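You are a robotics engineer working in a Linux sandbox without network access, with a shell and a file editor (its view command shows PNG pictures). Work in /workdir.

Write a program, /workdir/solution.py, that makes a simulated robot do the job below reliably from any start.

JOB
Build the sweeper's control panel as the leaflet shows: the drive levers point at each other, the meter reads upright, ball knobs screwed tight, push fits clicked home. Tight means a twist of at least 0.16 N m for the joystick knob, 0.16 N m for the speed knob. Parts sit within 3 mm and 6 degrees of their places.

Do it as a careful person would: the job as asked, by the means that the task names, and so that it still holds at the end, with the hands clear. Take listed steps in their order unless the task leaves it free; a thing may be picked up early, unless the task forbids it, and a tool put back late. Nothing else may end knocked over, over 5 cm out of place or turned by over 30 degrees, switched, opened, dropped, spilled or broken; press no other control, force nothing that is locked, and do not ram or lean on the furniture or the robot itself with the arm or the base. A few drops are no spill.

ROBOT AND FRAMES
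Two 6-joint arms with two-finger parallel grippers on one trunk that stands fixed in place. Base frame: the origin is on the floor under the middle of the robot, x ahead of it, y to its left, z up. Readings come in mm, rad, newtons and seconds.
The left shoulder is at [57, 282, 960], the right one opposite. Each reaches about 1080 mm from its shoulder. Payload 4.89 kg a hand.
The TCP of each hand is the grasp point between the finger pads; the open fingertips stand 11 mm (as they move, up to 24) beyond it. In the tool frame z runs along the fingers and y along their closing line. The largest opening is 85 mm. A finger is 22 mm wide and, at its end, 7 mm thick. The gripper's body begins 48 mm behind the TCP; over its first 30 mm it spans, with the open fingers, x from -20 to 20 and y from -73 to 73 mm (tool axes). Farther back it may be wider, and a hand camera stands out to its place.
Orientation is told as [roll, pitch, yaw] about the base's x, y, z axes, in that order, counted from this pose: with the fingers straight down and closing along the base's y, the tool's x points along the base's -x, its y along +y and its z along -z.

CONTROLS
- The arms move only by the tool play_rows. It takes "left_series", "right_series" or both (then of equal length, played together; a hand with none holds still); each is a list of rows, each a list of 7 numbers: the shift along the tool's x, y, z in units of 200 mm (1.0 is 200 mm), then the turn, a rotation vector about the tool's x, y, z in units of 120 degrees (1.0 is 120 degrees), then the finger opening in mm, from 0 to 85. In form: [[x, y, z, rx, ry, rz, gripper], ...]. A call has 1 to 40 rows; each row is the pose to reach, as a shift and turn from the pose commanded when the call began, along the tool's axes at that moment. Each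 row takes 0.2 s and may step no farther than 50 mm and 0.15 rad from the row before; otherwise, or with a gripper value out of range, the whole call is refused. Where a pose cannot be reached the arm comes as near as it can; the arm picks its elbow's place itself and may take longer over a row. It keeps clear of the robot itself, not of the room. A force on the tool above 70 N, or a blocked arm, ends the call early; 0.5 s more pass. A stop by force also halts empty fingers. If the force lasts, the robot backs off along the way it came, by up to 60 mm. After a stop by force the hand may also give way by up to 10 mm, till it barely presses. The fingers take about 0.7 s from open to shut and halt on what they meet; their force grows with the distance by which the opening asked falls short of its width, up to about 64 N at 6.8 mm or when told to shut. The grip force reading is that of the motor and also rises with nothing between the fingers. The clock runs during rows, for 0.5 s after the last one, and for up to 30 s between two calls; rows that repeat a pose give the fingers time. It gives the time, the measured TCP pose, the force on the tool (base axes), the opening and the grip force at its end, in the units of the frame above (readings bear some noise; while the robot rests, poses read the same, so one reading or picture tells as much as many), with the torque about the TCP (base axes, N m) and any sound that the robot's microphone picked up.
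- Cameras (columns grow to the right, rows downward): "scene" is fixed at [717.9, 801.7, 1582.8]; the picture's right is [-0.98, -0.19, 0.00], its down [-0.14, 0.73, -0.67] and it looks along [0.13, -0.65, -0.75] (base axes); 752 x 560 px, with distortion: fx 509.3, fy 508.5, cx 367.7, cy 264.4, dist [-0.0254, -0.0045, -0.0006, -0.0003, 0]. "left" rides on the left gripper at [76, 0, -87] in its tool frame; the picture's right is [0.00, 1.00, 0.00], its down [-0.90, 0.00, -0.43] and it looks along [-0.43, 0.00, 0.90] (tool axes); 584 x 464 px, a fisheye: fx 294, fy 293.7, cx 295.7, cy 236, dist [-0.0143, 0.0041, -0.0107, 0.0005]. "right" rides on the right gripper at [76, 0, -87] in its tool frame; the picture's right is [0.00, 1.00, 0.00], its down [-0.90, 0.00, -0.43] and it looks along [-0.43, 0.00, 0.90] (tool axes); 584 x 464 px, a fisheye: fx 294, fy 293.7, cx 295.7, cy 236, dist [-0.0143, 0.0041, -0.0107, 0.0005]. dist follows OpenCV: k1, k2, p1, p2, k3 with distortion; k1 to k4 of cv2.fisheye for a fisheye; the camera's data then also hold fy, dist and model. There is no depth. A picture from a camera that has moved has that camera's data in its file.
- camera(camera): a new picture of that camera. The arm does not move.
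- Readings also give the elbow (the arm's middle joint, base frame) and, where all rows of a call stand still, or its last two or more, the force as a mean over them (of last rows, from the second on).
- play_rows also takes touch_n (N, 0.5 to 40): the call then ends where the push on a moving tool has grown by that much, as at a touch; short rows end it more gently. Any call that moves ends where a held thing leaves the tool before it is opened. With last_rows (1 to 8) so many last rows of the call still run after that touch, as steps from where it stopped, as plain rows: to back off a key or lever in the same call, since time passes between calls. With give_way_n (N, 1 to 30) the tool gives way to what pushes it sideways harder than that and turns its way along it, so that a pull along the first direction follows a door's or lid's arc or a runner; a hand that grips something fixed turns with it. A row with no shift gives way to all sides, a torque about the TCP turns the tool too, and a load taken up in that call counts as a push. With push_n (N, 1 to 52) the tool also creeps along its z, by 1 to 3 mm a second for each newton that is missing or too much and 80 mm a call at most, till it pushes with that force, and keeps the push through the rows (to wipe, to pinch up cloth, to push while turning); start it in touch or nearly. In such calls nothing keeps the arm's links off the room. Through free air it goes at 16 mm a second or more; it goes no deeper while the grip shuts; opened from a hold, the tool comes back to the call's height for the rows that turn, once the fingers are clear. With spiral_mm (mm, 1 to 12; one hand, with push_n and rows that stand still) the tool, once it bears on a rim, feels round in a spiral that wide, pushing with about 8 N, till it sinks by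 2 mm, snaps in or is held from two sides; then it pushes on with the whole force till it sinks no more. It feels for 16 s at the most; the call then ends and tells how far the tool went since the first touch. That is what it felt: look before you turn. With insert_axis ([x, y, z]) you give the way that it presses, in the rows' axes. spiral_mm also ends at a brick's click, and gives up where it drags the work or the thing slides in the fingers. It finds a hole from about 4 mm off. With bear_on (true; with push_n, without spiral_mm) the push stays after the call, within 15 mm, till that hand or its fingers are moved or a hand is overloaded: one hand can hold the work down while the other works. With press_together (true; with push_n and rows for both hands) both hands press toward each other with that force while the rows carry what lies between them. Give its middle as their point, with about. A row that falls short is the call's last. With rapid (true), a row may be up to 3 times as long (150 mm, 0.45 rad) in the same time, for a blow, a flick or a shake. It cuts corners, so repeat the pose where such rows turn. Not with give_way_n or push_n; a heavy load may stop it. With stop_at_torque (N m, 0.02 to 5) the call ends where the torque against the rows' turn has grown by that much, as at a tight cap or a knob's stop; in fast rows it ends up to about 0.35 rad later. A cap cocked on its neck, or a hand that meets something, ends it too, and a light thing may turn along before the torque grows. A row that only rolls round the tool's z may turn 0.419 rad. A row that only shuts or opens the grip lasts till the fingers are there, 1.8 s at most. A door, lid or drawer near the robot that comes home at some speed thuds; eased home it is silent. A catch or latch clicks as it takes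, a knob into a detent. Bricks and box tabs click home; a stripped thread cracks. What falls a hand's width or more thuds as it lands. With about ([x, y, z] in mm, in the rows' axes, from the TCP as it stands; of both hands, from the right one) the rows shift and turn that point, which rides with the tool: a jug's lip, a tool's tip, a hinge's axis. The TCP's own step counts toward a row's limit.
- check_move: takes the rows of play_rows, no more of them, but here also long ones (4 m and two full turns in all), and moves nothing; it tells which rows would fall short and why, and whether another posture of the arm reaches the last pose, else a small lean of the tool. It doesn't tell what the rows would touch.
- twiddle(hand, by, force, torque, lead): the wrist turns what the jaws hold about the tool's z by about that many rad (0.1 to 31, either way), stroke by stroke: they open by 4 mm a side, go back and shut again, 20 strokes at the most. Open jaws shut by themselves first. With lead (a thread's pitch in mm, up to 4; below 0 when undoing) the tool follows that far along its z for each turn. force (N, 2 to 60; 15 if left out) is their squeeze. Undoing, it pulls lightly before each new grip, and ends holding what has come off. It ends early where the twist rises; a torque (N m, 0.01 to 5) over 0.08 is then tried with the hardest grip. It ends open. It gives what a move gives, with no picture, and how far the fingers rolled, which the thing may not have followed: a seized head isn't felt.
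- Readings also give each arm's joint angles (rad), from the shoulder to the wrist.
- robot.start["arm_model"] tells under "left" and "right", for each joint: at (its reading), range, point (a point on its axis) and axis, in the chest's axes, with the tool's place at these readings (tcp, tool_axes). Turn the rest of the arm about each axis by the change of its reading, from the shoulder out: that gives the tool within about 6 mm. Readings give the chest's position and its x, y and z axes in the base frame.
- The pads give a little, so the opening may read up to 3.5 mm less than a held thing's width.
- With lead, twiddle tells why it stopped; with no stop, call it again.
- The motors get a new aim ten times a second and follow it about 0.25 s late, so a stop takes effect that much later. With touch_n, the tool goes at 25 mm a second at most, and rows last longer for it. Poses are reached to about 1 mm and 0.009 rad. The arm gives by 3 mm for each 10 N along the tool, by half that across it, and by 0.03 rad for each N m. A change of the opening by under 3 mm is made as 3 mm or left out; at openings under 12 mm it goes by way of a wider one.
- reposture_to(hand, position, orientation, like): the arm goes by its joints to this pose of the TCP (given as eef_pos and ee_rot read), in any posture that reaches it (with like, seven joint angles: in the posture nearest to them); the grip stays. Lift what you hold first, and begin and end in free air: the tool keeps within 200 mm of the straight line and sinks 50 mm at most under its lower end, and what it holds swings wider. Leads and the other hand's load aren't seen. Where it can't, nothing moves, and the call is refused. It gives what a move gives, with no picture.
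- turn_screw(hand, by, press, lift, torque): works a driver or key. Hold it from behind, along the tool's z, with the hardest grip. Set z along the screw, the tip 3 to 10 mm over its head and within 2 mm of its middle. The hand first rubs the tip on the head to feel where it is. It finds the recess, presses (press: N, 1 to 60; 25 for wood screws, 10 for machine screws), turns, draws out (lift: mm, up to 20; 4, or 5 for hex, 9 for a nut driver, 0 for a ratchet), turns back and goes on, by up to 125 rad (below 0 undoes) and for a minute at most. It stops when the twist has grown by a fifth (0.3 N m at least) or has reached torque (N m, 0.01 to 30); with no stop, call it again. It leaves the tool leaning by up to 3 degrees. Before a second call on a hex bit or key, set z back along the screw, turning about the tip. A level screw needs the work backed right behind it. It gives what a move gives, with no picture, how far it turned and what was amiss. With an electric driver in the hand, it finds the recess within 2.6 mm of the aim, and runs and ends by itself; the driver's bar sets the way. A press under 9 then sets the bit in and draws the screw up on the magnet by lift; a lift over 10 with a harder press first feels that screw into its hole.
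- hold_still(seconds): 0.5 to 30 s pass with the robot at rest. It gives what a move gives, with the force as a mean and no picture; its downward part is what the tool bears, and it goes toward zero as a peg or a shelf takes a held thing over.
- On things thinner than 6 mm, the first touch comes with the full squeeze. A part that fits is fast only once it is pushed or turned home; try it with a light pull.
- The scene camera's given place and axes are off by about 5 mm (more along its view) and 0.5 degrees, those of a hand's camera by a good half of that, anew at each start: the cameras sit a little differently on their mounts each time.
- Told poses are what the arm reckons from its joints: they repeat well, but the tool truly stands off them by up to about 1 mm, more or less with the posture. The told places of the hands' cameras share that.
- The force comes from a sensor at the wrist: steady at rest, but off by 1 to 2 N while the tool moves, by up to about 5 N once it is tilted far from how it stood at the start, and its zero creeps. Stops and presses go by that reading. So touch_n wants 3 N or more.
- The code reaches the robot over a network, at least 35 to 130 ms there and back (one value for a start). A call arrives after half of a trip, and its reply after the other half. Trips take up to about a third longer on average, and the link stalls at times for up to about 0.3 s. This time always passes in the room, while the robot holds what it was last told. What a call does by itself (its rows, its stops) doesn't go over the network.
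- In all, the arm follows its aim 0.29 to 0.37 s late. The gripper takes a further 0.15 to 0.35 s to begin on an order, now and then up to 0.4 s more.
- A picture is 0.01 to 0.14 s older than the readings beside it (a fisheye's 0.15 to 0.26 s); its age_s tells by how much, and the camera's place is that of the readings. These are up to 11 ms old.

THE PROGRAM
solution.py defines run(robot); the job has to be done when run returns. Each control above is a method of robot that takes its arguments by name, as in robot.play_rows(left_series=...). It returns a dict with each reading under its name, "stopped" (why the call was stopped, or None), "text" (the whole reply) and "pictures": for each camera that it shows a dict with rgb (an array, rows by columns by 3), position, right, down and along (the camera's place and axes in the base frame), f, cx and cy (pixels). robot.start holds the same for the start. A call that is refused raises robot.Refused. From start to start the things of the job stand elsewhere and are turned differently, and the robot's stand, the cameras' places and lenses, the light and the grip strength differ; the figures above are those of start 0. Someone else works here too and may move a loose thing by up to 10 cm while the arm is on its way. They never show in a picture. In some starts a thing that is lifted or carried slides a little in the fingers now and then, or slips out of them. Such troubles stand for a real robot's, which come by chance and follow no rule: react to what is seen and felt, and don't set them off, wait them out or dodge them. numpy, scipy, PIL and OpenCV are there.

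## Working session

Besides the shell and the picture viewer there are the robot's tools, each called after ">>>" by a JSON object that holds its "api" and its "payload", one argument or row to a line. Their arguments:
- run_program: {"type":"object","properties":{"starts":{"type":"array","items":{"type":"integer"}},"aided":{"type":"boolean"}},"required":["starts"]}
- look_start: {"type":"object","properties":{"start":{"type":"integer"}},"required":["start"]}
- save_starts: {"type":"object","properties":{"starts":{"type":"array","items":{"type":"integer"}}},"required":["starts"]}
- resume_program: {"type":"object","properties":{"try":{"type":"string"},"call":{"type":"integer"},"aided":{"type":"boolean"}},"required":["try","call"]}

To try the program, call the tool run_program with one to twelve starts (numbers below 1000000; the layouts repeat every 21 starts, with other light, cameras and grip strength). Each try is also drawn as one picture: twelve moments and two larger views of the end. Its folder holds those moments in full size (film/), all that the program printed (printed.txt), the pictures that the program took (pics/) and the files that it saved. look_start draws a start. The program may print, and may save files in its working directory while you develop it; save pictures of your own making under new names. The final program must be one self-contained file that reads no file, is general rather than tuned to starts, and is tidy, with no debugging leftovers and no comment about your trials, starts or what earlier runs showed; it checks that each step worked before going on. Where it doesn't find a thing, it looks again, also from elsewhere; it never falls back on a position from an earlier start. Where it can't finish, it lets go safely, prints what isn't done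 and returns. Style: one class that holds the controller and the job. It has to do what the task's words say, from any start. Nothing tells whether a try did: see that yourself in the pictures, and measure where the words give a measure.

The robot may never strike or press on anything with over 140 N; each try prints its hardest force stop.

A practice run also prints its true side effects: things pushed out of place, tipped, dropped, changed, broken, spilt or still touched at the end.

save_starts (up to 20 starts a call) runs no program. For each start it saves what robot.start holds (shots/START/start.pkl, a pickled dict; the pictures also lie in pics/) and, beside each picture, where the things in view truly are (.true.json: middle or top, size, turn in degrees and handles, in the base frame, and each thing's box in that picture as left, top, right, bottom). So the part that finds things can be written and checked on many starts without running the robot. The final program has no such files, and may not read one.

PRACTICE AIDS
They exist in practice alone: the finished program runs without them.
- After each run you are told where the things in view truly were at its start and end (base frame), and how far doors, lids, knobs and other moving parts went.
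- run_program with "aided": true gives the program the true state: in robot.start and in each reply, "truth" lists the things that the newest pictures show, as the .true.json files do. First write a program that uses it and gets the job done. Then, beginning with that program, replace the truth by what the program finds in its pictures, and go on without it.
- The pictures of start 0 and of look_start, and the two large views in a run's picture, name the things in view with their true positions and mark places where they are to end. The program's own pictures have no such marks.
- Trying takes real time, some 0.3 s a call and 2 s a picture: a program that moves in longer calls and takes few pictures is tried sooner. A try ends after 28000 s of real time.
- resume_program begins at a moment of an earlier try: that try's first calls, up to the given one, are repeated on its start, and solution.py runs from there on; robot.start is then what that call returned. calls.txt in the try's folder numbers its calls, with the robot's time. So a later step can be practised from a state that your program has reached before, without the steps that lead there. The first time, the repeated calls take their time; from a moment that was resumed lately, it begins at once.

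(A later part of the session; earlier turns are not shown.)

View /tmp/m.png

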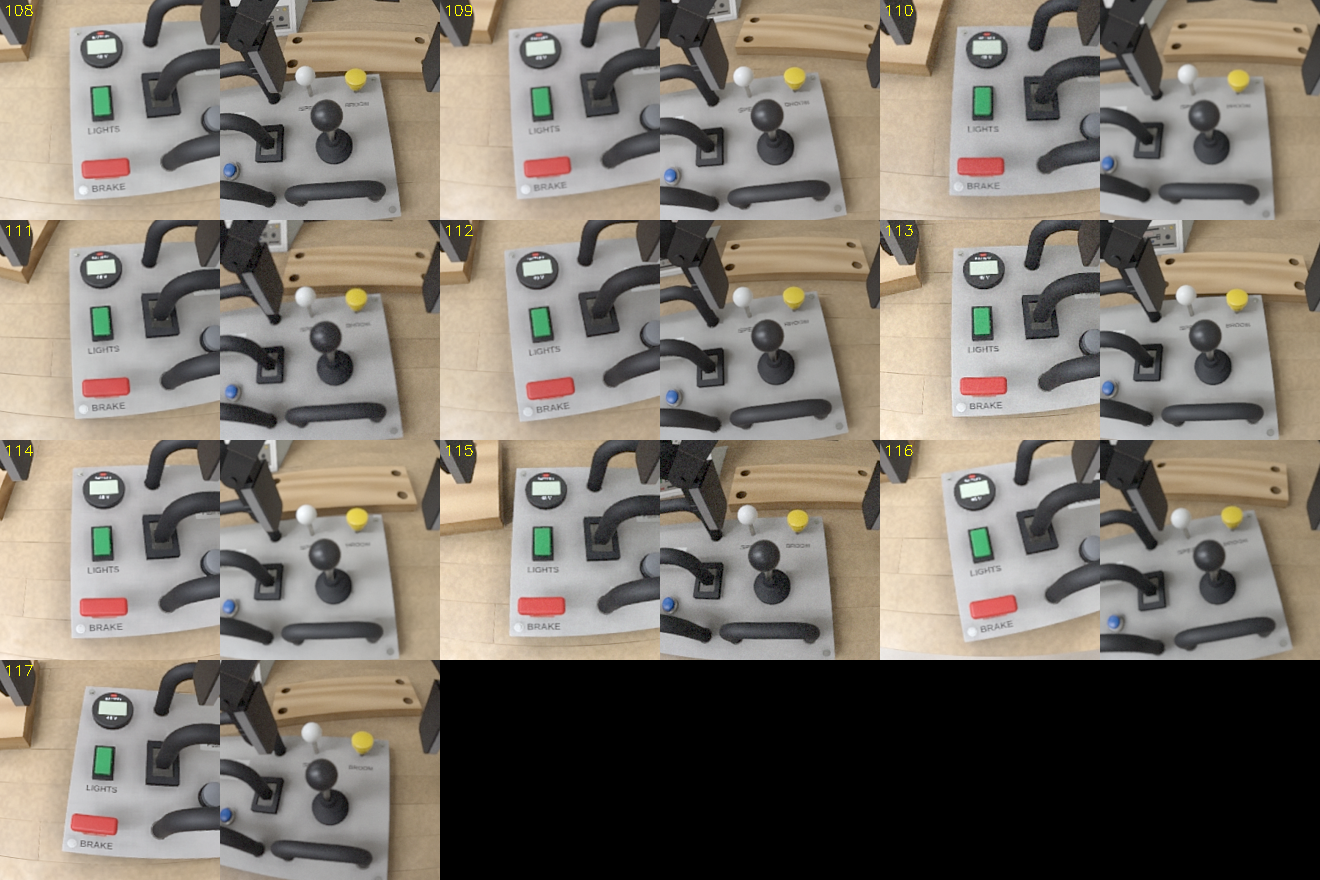

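```bash
cd /workdir/dev; ls; ls runs 2>/dev/null | tail -5; ls /workdir /workdir/runs | tail -40; wc -l src/*.py
```

```text
ba.py
balls.pkl
base0.py
build.py
cal008.pkl
cs.py
done.pkl
done_old.pkl
dv.py
ed.py
geo0.py
h_dev.py
h_drop.py
h_exp1.py
h_exp2.py
h_exp3.py
h_exp4.py
h_exp5.py
h_exp6.py
h_exp7.py
h_exp8.py
h_exp9.py
h_move.py
h_res.py
h_state.py
h_survey.py
h_x.py
kin0.py
lg.sh
lint.py
mkstate.py
mock.py
mont.py
pp.sh
src
src_ctx10a
src_ctx6a
src_ctx7a
src_ctx8a
src_ctx8b
src_ctx9a
src_ctx9b
sum1.py
sv.py
t1.py
t10.py
t11.py
t12.py
t13.py
t14.py
t15.py
t16.py
t17.py
t18.py
t19.py
t2.py
t20.py
t21.py
t22.py
t23.py
t24.py
t25.py
t26.py
t27.py
t28.py
t29.py
t3.py
t30.py
t31.py
t32.py
t33.py
t34.py
t35.py
t36.py
t37.py
t38.py
t39.py
t4.py
t40.py
t41.py
t42.py
t43.py
t44.py
t45.py
t46.py
t47.py
t48.py
t49.py
t5.py
t50.py
t51.py
t52.py
t53.py
t54.py
t55.py
t56.py
t6.py
t7.py
t8.py
t9.py
truth21.pkl
021_start22
021_start23
021_start24
022_start0
023_start25
023_start26
023_start27
023_start28
023_start29
023_start30
023_start31
023_start32
024_start33
024_start34
025_start100
025_start101
025_start102
025_start103
025_start104
025_start105
025_start106
025_start107
026_start101
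027_start104
028_start21
028_start24
028_start27
028_start30
028_start33
028_start36
029_start108
029_start109
029_start110
029_start111
029_start112
029_start113
029_start114
029_start115
029_start116
029_start117
   115 src/10_head.py
   254 src/20_shapes.py
   253 src/30_models.py
   252 src/40_pictures.py
    85 src/45_finding.py
   150 src/47_searching.py
   204 src/50_motion.py
   282 src/55_planning.py
   325 src/60_seeing.py
   327 src/70_job.py
  2247 total
```

```bash
cd /workdir/dev; cat src/45_finding.py
```

```text
def templates(body, yaw, step):
    """For each colour of a shape as seen from above a kernel that rewards it inside and blames it round about."""
    reach = step * np.ceil(np.hypot(*np.abs(body.points[:, :2]).max(0)) / step + 5)
    grid = flat_grid(0, (-reach, -reach), (reach + 1, reach + 1), step)
    local, eye = carry(upright(0, 0, 0, -yaw), grid), UP * 1e4
    near = ((local[..., :2] >= body.low[:2]) & (local[..., :2] <= body.high[:2])).all(-1)
    hit = np.full(near.shape, -1)
    hit[near] = first_hit(body, eye, unit(local[near] - eye))[0]
    kernels = {}
    for colour in set(body.colours[hit[hit >= 0]]) - set(UNSEEN):
        inside = (body.colours[hit] == colour).astype(np.uint8)
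        if inside.sum() * step ** 2 > 60:
            around = cv2.dilate(inside, np.ones((9, 9), np.uint8)) - cv2.dilate(inside, np.ones((3, 3), np.uint8))
            kernels[colour] = (inside / inside.sum() - 0.7 * around / around.sum()).astype(np.float32)
    return kernels


def candidates(views, body, foot, level, yaws, low, high, count):
    """The likeliest poses of an upright shape between two corners; level is the height of its outline."""
    step = 2.0
    grid = flat_grid(foot + level, low, high, step)
    pixels = [in_pixels(view, grid) for view in views]
    seen = [shown(view.blind, where) for view, where in zip(views, pixels)]
    maps = {colour: sum(sample(likeness(view, colour), where) * ok for view, where, ok in zip(views, pixels, seen))
            / (sum(seen) + 0.05).astype(np.float32) for colour in set(body.colours[:-1]) - set(UNSEEN)}
    scores = np.array([np.mean([cv2.filter2D(maps[colour], -1, kernel, borderType=cv2.BORDER_CONSTANT)
                                for colour, kernel in templates(body, yaw, step).items()], axis=0) for yaw in yaws])
    best, found = scores.max(0), []
    while len(found) < count and best.max() > 0.12:
        i, j = np.unravel_index(best.argmax(), best.shape)
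        found.append(upright(*grid[i, j, :2], foot, yaws[scores[:, i, j].argmax()]))
        local = carry(inverse(found[-1]), grid)[..., :2]
        best[(np.abs(local) < np.minimum((body.high - body.low)[:2] / 2 + 6, 30)).all(-1)] = 0
    return found


def agreement(views, body, T, blinds=None):
    """How well a shape's colours match those of the pictures, from 0 to 1."""
    totals = {}
    for view, blind in zip(views, blinds or [view.blind for view in views]):
        eye = carry(inverse(T), view.pose[:3, 3])
        rays = unit(body.samples - eye)
        hit, depth = first_hit(body, eye, rays)
        pixels = in_pixels(view, carry(T, body.samples))
        touched = eye + rays * np.minimum(depth, 1e4)[:, None]
        normals = body.planes[np.abs(touched @ body.planes[:, :3].T + body.planes[:, 3]).argmin(1), :3]
        ok = in_sight(view, body, T, blind, body.samples) & (
            lit(normals, unit(eye - body.middle), T[2, :3]) | (body.colours[hit] != "metal"))
        for colour in set(body.colours[hit[ok & (hit >= 0)]]) - set(UNSEEN):
            own = pixels[ok & (body.colours[hit] == colour)]
            totals.setdefault(colour, []).extend(sample(likeness(view, colour), own))
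    means = [np.mean(values) for values in totals.values() if len(values) > 5]
    return float(np.mean(means)) if means else 0.0


def top_of(view, T, height, radius):
    """Points of a disc on a part's top, in its frame, and the pixels that show them."""
    points = flat_grid(height, (-radius, -radius), (radius, radius), 0.4).reshape(-1, 3)
    points = points[np.linalg.norm(points[:, :2], axis=1) < radius]
    pixels = in_pixels(view, carry(T, points))
    seen = shown(view.blind, pixels)
    return points[seen, :2], pixels[seen]


def turned_to_slot(view, T):
    """The key switch's pose with x along its dark slot."""
    points, pixels = top_of(view, T, 31, 8)
    if len(points) < 1000:
        return T
    light = sample(view.rgb, pixels).mean(1)
    dark = np.clip(0.7 * np.median(light) - light, 1e-9, None)
    (a, b), (_, c) = np.cov(points.T, aweights=dark)
    return T @ upright(0, 0, 0, np.arctan2(2 * b, a - c) / 2)


def turned_to_mark(view, T):
    """The meter's pose with y toward its red mark."""
    points, pixels = top_of(view, T, 33.3, 27)
    red = points[sample(view.tint[..., 1], pixels) > 0.13] if len(points) else []
    if len(red) < 20:
        return T
    x, y = np.median(red, axis=0)
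    return T @ upright(0, 0, 0, np.arctan2(-x, y))
```

```bash
cd /workdir/dev; cat src/10_head.py src/60_seeing.py
```

```text
"""Builds the sweeper's control panel in the order of the leaflet.

Lengths are in mm, poses are 4 x 4 matrices. A part's own frame has its origin under its foot, z up and
x along the panel's length once it is fitted. The panel's frame lies in the middle of its top, x to the
robot's right and y away from it.
"""
from functools import lru_cache, partial
from itertools import product
from types import SimpleNamespace as Record

import cv2
import numpy as np
from scipy.ndimage import gaussian_filter1d
from scipy.spatial import ConvexHull
from scipy.spatial.transform import Rotation

HANDS = ("left", "right")
SIDE = dict(left=1, right=-1)
OTHER = dict(left="right", right="left")
UP = np.array([0.0, 0.0, 1.0])
FINGERS_DOWN = np.diag([-1.0, 1.0, -1.0])
CAMERA = np.array([76.0, 0.0, -87.0])
BENCH_Z = 750.0
BENCH_CORNERS = (600.0, -700.0), (1380.0, 700.0)
NEAR_X = 605.0, 1060.0
PANEL_Z = 790.0
WALL_Y = -772.0
PICK_SLACK = 16.0
DROP_SLACK = 9.0
KNOB_TWIST = 0.26
HEAVIEST = 6.0
TRIES = 10


def altered(record, **changes):
    return Record(**{**vars(record), **changes})


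# ---------------------------------------------------------------- geometry

def unit(v):
    v = np.asarray(v, float)
    return v / np.maximum(np.linalg.norm(v, axis=-1, keepdims=True), 1e-12)


def normal_to(a, b):
    """The unit vector along the cross product of two vectors."""
    c = np.array([a[1] * b[2] - a[2] * b[1], a[2] * b[0] - a[0] * b[2], a[0] * b[1] - a[1] * b[0]])
    return c / max(np.sqrt(c @ c), 1e-12)


def turn(rotvec):
    return Rotation.from_rotvec(rotvec).as_matrix()


def rotvec_of(R):
    return Rotation.from_matrix(R[:3, :3]).as_rotvec()


def frame(p=(0, 0, 0), R=np.eye(3)):
    T = np.eye(4)
    T[:3, :3], T[:3, 3] = R, p
    return T


def upright(x, y, z, yaw=0.0):
    return frame((x, y, z), turn(UP * yaw))


def inverse(T):
    return frame(-T[:3, :3].T @ T[:3, 3], T[:3, :3].T)


def carry(T, points):
    return np.asarray(points, float) @ T[:3, :3].T + T[:3, 3]


def shifted(T, shift):
    return frame(T[:3, 3] + shift, T[:3, :3])


def spun(T, count):
    """A pose turned about its z to this many even steps."""
    return [T @ upright(0, 0, 0, 2 * np.pi * i / count) for i in range(count)]


def yaw_of(T):
    return np.arctan2(T[1, 0], T[0, 0])


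def tilt_of(T):
    return np.degrees(np.arccos(np.clip(T[2, 2], -1, 1)))


def gap(A, B):
    """Distance (mm) and angle (degrees) between two poses."""
    return np.linalg.norm(A[:3, 3] - B[:3, 3]), np.degrees(np.linalg.norm(rotvec_of(inverse(A) @ B)))


def tool_at(p, yaw=0.0, pitch=0.0, roll=0.0):
    """A tool pose; the angles (degrees) are counted from fingers down, pitch leaning them away from the camera."""
    return frame(p, Rotation.from_euler("yxz", [-pitch, roll, yaw], degrees=True).as_matrix() @ FINGERS_DOWN)


def gazing(point, heading, lean, distance):
    """A tool pose whose camera sees a point beside the fingers, looking at this lean (degrees) from straight down."""
    R = tool_at(point, heading, lean - 10)[:3, :3]
    return frame(point - distance * tool_at(point, heading, lean)[:3, 2] - R @ CAMERA, R)


def backed(T, distance):
    """A tool pose drawn back along its fingers."""
    return shifted(T, -distance * T[:3, 2])


    # ------------------------------------------------------------ seeing

    def look(self, hand):
        picture = self.robot.camera(camera=hand)["pictures"][hand]
        return make_view(picture, self.tool(hand), self.width(hand), self.mount[hand], self.white[hand])

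    def look_from(self, hand, x, y, z, yaw=0.0, pitch=0.0):
        """Takes a picture with open fingers; y and yaw are counted toward the hand's own side."""
        self.travel(hand, self.within_reach(hand, tool_at((x, y * SIDE[hand], z), yaw * SIDE[hand], pitch)), 85)
        return self.look(hand)

    def viewpoints(self, hand, point, count=3, leans=(25, 35, 45, 55), distances=(230, 290, 360)):
        """Free poses from which a hand sees a point, from sides as different as can be had."""
        things, options, chosen = self.obstacles(hand), [], []
        for heading, lean, distance in product(range(-135, 136, 15), leans, distances):
            T = gazing(point, heading, lean, distance)
            if self.reaches(hand, T, 10) and clearance(self.hand_spheres(hand, T, 85), things) > 20:
                cost = (lean - leans[0]) / 3 + (distance - distances[0]) / 6 + abs(heading) / 40
                options.append(Record(pose=T, sight=tool_at(point, heading, lean)[:3, 2], cost=cost, heading=heading))

        def merit(option):
            apart = [np.degrees(np.arccos(min(1, option.sight @ other.sight))) for other in chosen]
            return min([*apart, 55]) - option.cost

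        while options and len(chosen) < count:
            chosen.append(max(options, key=merit))
        return [option.pose for option in sorted(chosen, key=lambda option: option.heading)]

    def look_round(self, hand, point, **options):
        """Takes pictures of a point from several sides."""
        self.take_turn(hand)
        views = []
        for T in self.viewpoints(hand, point, **options):
            self.travel(hand, T, 85)
            views.append(self.look(hand))
        return views

    def find_panel(self, hand):
        """Finds the panel and, by turning over it, how the hand's camera sits."""
        for x, y, z in (830, 150, 950), (760, 60, 1020), (860, 250, 1020):
            views = [self.look_from(hand, x, y, z)]
            rough = spot_panel(views[0])
            self.white[hand] = panel_colour(views[0], rough)
            balance(views[0], self.white[hand])
            if fit_mount(views, rough)[0].support > 0.6:
                self.panel[hand] = rough
                break
        else:
            raise Trouble("the panel is not to be seen")
        x, y = carry(rough, (-SIDE[hand] * 80, -10, 0))[:2] * (1, SIDE[hand])
        views += [self.look_from(hand, x - 20, y + 70, 950, -100), self.look_from(hand, x - 20, y + 70, 950, 90),
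                  self.look_from(hand, x, y, 865)]
        fit, self.mount[hand] = fit_mount(views, rough)
        self.panel[hand] = fit.pose
        return views

    def blinds(self, hand, views, part, T=None):
        """For each view what could be taken for a part, or hide it at a pose; without one, wherever it lies."""
        things = [(PANEL_STEMS, self.panel[hand]), (PANEL_TOP, self.panel[hand]), *self.known_parts([part])]
        colours = {*part.kind.body.colours}
        colours |= {mark for mark, colour in (("hole", "black"), ("label", "white")) if colour in colours}

        def counts(view, piece, X):
            if piece.colour in (*colours, "hole", "label", "grey") or T is None:
                return piece.colour in colours or piece.colour not in ("hole", "label", "grey")
            eye, middle = carry(inverse(X), [view.pose[:3, 3], carry(T, part.kind.body.middle)])
            return np.linalg.norm(piece.points - eye, axis=1).min() < np.linalg.norm(middle - eye)

        return [hidden_by(view, things, partial(counts, view)) for view in views]

    def known_parts(self, but=()):
        """The parts whose poses are known, as (shape, pose) pairs."""
        return [(part.kind.body, self.pose_now(part)) for part in self.parts
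                if part.state != "lost" and not any(part is other for other in but)]

    def pose_now(self, part):
        return self.tool(part.hand) @ part.in_hand if part.state == "held" else part.pose

    def middle_of(self, part):
        return carry(self.pose_now(part), part.kind.body.middle)

    @staticmethod
    def sightings(views, kind, low, high, count=4):
        """Where parts of a kind stand on the bench between two corners, each with its merit."""
        body, found = sunk(kind.body, kind.hidden), []
        yaws = np.radians(np.arange(-180, 0, 15)) if kind.fold and kind.name != "lock" else [-np.pi / 2]
        for rough in candidates(views, body, BENCH_Z + kind.foot, kind.level, yaws, low, high, count):
            fit = fit_pose(views, body, rough, freedoms(4, 4, tip=3 * (kind.foot > 0), yaw=6 * (len(yaws) > 1)))
            merit = fit.support * min(1, fit.seen / 25) * min(1, 0.45 + agreement(views, body, fit.pose))
            found.append(Record(kind=kind, pose=fit.pose, merit=merit))
        return found

    @staticmethod
    def spot_rack(hand, views, members):
        """The pose of the rack on a hand's side, or None, by the (kind, pose) pairs that stand in it."""
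        low, high = np.sort([(600, SIDE[hand] * -60), (1350, SIDE[hand] * 800)], axis=0)
        first, yaws = members[0][0], np.radians(np.arange(-135, -44, 3))
        whole = sunk(group([(kind.body, T) for kind, T in members]), 42)
        alike = group([(kind.body, T) for kind, T in members if kind is first])
        fits = [fit_pose(views, whole, rough, freedoms(6, 6, yaw=3), (12, 6, 3, 2), spacing=6.0)
                for rough in candidates(views, alike, BENCH_Z, first.level + first.foot, yaws, low, high, 4)]
        best = max(fits, key=lambda fit: fit.support * fit.seen, default=None)
        return None if best is None or best.support < 0.45 else best.pose

    def find_rack(self, hand, views):
        """Enters the rack on a hand's side and what stands in it; tells whether the pictures show it."""
        pose = self.spot_rack(hand, views, RACKS[hand].members)
        if pose is not None:
            self.fixtures[hand] = RACKS[hand].body, pose
            self.parts += [new_part(kind, pose @ T, hand) for kind, T in RACKS[hand].members]
        return pose is not None

    def follow_rack(self, hand):
        """Looks whether a rack has been moved, and if so enters that for all that stands in it."""
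        body, before = self.fixtures[hand]
        own = [part for part in self.parts if part.rack == hand]
        inside = [part for part in own if in_slot(part)]
        views = self.look_round(hand, np.mean([self.middle_of(part) for part in inside], axis=0), **WIDE_LOOKS)
        views = [altered(view, blind=hidden_by(view, self.known_parts(inside))) for view in views]
        members = [(part.kind, inverse(before) @ part.pose) for part in inside]
        now = self.spot_rack(hand, views, members) if views else None
        if now is None or max(gap(before, now)) < 4:
            return False
        self.fixtures[hand], move = (body, now), now @ inverse(before)
        for part in own:
            part.slot = move @ part.slot
        for part in inside:
            part.pose, part.state = move @ part.pose, "ready"
        return True

    def missing(self):
        """The kinds of loose parts that have not been found, once for each part."""
        names = [step.kind.name for step in LEAFLET]
        for part in self.parts:
            names.remove(part.kind.name)
        return [KINDS[name] for name in names if name not in ("lever", "rest", "bar")]

    def find_loose(self, views):
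        """Enters the missing parts that these pictures show; views has a list of them for each hand."""
        kinds, found = {kind.name: kind for kind in self.missing()}.values(), []
        for hand, some in views.items():
            things = [(PANEL_BOX, self.panel[hand]), *self.known_parts()]
            masked = [altered(view, blind=hidden_by(view, things)) for view in some]
            low, high = np.sort([(580, SIDE[hand] * -100), (1150, SIDE[hand] * 720)], axis=0)
            found += [sighting for kind in kinds for sighting in self.sightings(masked, kind, low, high)]
        for sighting in sorted(found, key=lambda sighting: -sighting.merit):
            taken = any(gap(sighting.pose, part.pose)[0] < 22 for part in self.parts)
            if sighting.merit > 0.45 and not taken and any(kind is sighting.kind for kind in self.missing()):
                self.parts.append(new_part(sighting.kind, sighting.pose))
                self.note_block(self.parts[-1])

    def note_block(self, part):
        """A key that stands upright on the bench stands in its block."""
        if part.kind.name == "key" and tilt_of(part.pose) < 12 and part.pose[2, 3] < BENCH_Z + 12:
            self.fixtures["key"] = KEY_BLOCK, upright(*part.pose[:2, 3], BENCH_Z, yaw_of(part.pose))
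            part.slot = part.pose

    def survey(self):
        """Finds the panel, the racks and the loose parts."""
        views = {}
        for hand in HANDS:
            self.take_turn(hand)
            views[hand] = self.find_panel(hand)[:1]
            for spots in RACK_LOOKS[hand]:
                views[hand] += [self.look_from(hand, *spot) for spot in spots]
                if self.find_rack(hand, views[hand]):
                    break
            views[hand] = views[hand][1:] + [self.look_from(hand, *spot) for spot in BENCH_LOOKS[hand]]
        self.find_loose(views)
        for kind in self.missing():
            self.parts.append(new_part(kind, upright(*SEARCH_SPOTS[0])))
            self.parts[-1].state = "lost"

    def find_lying(self, hand, views, part, step, point, reach):
        """The best fit of a part that may lie in any way within reach of a point, also in its slot or its place."""
        kind, panel, boxes = part.kind, self.panel[hand], self.boxes(hand)
        body = among(shining(kind.body), boxes)
        ground = relief(boxes, [(*carry(panel, (x, y, 0))[:2], radius) for x, y, radius in HOLES])
        rate_points, rate_poses = rater(views, self.blinds(hand, views, part), body, boxes, ground)
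        low, high = np.maximum(point[:2] - reach, BENCH_CORNERS[0]), np.minimum(point[:2] + reach, BENCH_CORNERS[1])
        guesses = [(T, freedoms(1, 1, 4, 3, 4), 1.1) for T in [part.slot] * (kind.hidden > 0) + [
            shifted(T, UP * rise) for T in spun(panel @ step.place, 8 if kind.name == "meter" else 1)
            for rise in (0, step.depth / 2)] if gap(T, frame(point))[0] < reach + 100]
        for poses in (poses for seed in range(3 if kind.large else 1)
                      for poses in search(body, rate_points, rate_poses, ground, low, high, seed)):
            guesses += [(T, freedoms(3, 3, 3, 8, 8), 1.0) for T in poses]
            guesses += [(resting_near(carry(poses[0], body.middle), lie, rate_poses, relief(boxes)),
                         freedoms(3, 3, 0.3, 1, 8), 1.2) for lie in lies(body)[:1 if kind.ball else None]]
        fits, reaches = [], (16, 12, 8) * kind.large + (6, 4, 3, 2)
        for T, freedom, odds in guesses:
            blinds = self.blinds(hand, views, part, T)
            fit = fit_pose(views, body, T, freedom, reaches, blinds, spacing=3 + 3 * kind.large)
            colour = agreement(views, body, fit.pose, blinds)
            fit.merit = odds * fit.support * (0.3 + 0.7 * colour) * min(1, fit.seen / (35 + 0.45 * body.size))
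            afloat = clearance(as_spheres(carry(fit.pose, body.skin)), self.obstacles(hand, part)) > 9
            if afloat or not (kind.large or NEAR_X[0] < carry(fit.pose, body.middle)[0] < NEAR_X[1]):
                fit.merit /= 2
            fits.append(fit)
        return max(fits, key=lambda fit: fit.merit)

    def seek(self, part, step):
        """Looks for a part where it was last, and then all over the bench."""
        kind, best, last, attitude = part.kind, Record(merit=0.0), self.middle_of(part), part.pose[:3, :3]
        if part.rack and in_slot(part) and self.follow_rack(part.rack):
            return
        last[2] = min(last[2], PANEL_Z)
        for point in [last, *sorted(np.array(SEARCH_SPOTS, float), key=lambda spot: np.linalg.norm(spot - last))]:
            hand = self.hands_for(point)[0]
            views = self.look_round(hand, point)
            if len(views) < 2:
                continue
            fit = self.find_lying(hand, views, part, step, point, 160 + kind.body.size / 2)
            if fit.merit > 0.15 and (fit.merit < 0.6 or not kind.large):
                point = carry(fit.pose, kind.body.middle)
                hand, part.pose, part.state = self.hands_for(point)[0], fit.pose, "unsure"
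                views = self.look_round(hand, point, **({} if kind.large else CLOSE_LOOKS)) or views
                fit = self.find_lying(hand, views, part, step, point, 15 + kind.body.size / 2)
            if kind.ball:
                centre = carry(fit.pose, UP * kind.level)
                on_stem = centre[2] > PANEL_Z + step.place[2, 3]
                fit.pose = turned_to_hole(views, kind, centre, np.eye(3) if on_stem else attitude)
            best = max(best, fit, key=lambda found: found.merit)
            if best.merit > (0.55 if kind.large else 0.38):
                break
        if best.merit < 0.2:
            part.state, part.setbacks = "lost", part.setbacks + TRIES // 2
            raise Trouble("it is not to be found")
        if kind.name == "seal" and tilt_of(best.pose) > 120:
            best.pose = best.pose @ frame(UP * kind.body.high[2], FINGERS_DOWN)
        part.pose, part.state = best.pose, "ready"
        self.note_block(part)

    def seek_jostled(self, part):
        """Looks for the loose parts in whose places a fallen part has turned up."""
        for other in [other for other in self.parts if other is not part and other.state == "ready"]:
            if distance_to(other.kind.body, carry(inverse(other.pose) @ part.pose, part.kind.body.skin)).min() < -2:
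                self.seek(other, next(step for step in LEAFLET if step.kind is other.kind))

    def measure(self, hand, part, views):
        """Fits a part whose pose is roughly known to the pictures."""
        kind, standing = part.kind, tilt_of(part.pose) < 12
        body = among(kind.body if standing else shining(kind.body), self.boxes(hand))
        blinds = self.blinds(hand, views, part, part.pose)
        freedom = freedoms(3, 3, tip=2 * (kind.foot > 0 and standing), yaw=4 * (kind.fold > 0 or not standing))
        pivot = carry(part.pose, (0, 0, kind.hidden) if standing else kind.body.middle)
        fit = fit_pose(views, body, part.pose, freedom, (10, 5, 3, 2), blinds, pivot)
        if kind.name == "meter" and standing:
            fit = fit_pose(views, body, turned_to_mark(views[-1], fit.pose), freedom, (5, 3, 2), blinds, pivot)
        if kind.name == "lock" and standing:
            fit.pose = turned_to_slot(views[-1], fit.pose)
        fit.agreement = agreement(views, body, fit.pose, blinds)
        return fit

    def measure_in_hand(self, hand, views):
        """Fits the held part to pictures; it may have slid in the fingers or turned between them."""
        part, R = self.held[hand], self.tool(hand)[:3, :3]
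        T = self.pose_now(part)
        pivot, blinds = carry(T, part.hold.point), self.blinds(hand, views, part, T)
        spin = T[:3, 0] if part.kind.name in ("rest", "bar") else T[:3, 2] * 2 * (part.kind.fold > 0)

        def guess(slid, tipped, shifts, turns, reach, doubt):
            freedom = np.block([[R * shifts, np.zeros((3, 4))], [np.zeros((3, 3)), R * turns, spin[:, None]]])
            start = nudged(T, np.r_[-slid * (UP - R[:, 1] * R[2, 1]), tipped * R[:, 1]], pivot)
            found = fit_pose(views, part.kind.body, start, freedom, (reach, reach // 2, 3, 2), blinds, pivot)
            found.merit, found.moved = found.support - doubt * (1 if found.seen > 25 else 9), doubt > 0
            return found

        firm, loose = ((1.5, 0.7, 1.0), (0.5, 1.0, 0.5), 10), ((4, 0.5, 4), (0.5, 8, 0.5), 20)
        fits = [guess(0, 0, *firm, 0), guess(4.5, 0, *firm, 0.12), guess(9, 0, *firm, 0.18), guess(0, 0, *loose, 0.3)]
        if len(views) > 1:
            fits += [guess(slid, tipped, (4, 1, 4), (2, 6, 2), 10, 0.01)
                     for slid, tipped in product((0, 8, 16), range(-24, 25, 8))]
        fit = max(fits, key=lambda found: found.merit)
        if part.kind.name == "lock" and R[:, 2] @ T[:3, 2] < -0.9:
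            fit.pose = turned_to_slot(views[0], fit.pose)
        return fit

    def side_views(self, hand):
        """A picture of what a hand holds, taken by the other hand if that has room for it."""
        other, point = OTHER[hand], self.middle_of(self.held[hand])
        mine = self.hand_spheres(hand, self.tool(hand), self.width(hand))
        for lean, heading, distance in product((60, 50), (50, 65, 80), (360, 430)):
            T = gazing(point, SIDE[hand] * heading, lean, distance)
            spheres = self.hand_spheres(other, T, 85)
            apart = np.linalg.norm(spheres[:, None, :3] - mine[:, :3], axis=2) - spheres[:, 3:] - mine[:, 3]
            if self.reaches(other, T, 10) and apart.min() > 70 and clearance(spheres, self.obstacles(other)) > 20:
                self.travel(other, T, 85)
                view = self.look(other)
                self.park(other)
                view.pose = self.panel[hand] @ inverse(self.panel[other]) @ view.pose
                for hull in gripper_hulls(self.width(hand)):
                    draw_hull(view.blind, view, carry(self.tool(hand), hull))
                view.blind = cv2.dilate(view.blind, np.ones((5, 5), np.uint8))
                return [view]
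        return []

    def measure_panel(self, hand, view, near):
        """Fits the panel to a picture; the result is at its best near the given point."""
        blind = hidden_by(view, [(PANEL_STEMS, self.panel[hand]), *self.known_parts()])
        return fit_pose([view], PANEL_TOP, self.panel[hand], freedoms(1.5, 1.5, yaw=0.3), (5, 3, 2), [blind], near, 4.0)

    def drift(self, hand, view, near):
        """The small move that takes a place on the panel to where a picture shows it."""
        fit = self.measure_panel(hand, view, near)
        if fit.support < 0.35 and fit.seen > 40 and self.panel_state == "known":
            self.panel_state = "unsure"
            raise Trouble("the panel is not where it was")
        return fit.pose @ inverse(self.panel[hand]) if fit.support > 0.4 else np.eye(4)

    def follow_panel(self):
        """Looks whether the panel has been moved, and if so enters that for all that is fitted to it."""
        hand, self.panel_state = HANDS[0], "searched"
        before, fitted, fits = self.panel[hand], [part for part in self.parts if part.state == "fitted"], []
        views = self.look_round(hand, before[:3, 3], **WIDE_LOOKS)
        for rough in [before, *map(spot_panel, views)]:
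            things = [(PANEL_STEMS, rough), *((part.kind.body, rough @ inverse(before) @ part.pose) for part in fitted)]
            fits.append(fit_pose(views, PANEL_TOP, rough, freedoms(8, 8, yaw=2), (10, 6, 3, 2),
                                 [hidden_by(view, things) for view in views], spacing=5.0))
        best = max(fits, key=lambda fit: fit.support)
        if best.support > 0.5:
            move = best.pose @ inverse(before)
            self.panel = {side: move @ T for side, T in self.panel.items()}
            for part in fitted:
                part.pose = move @ part.pose
```

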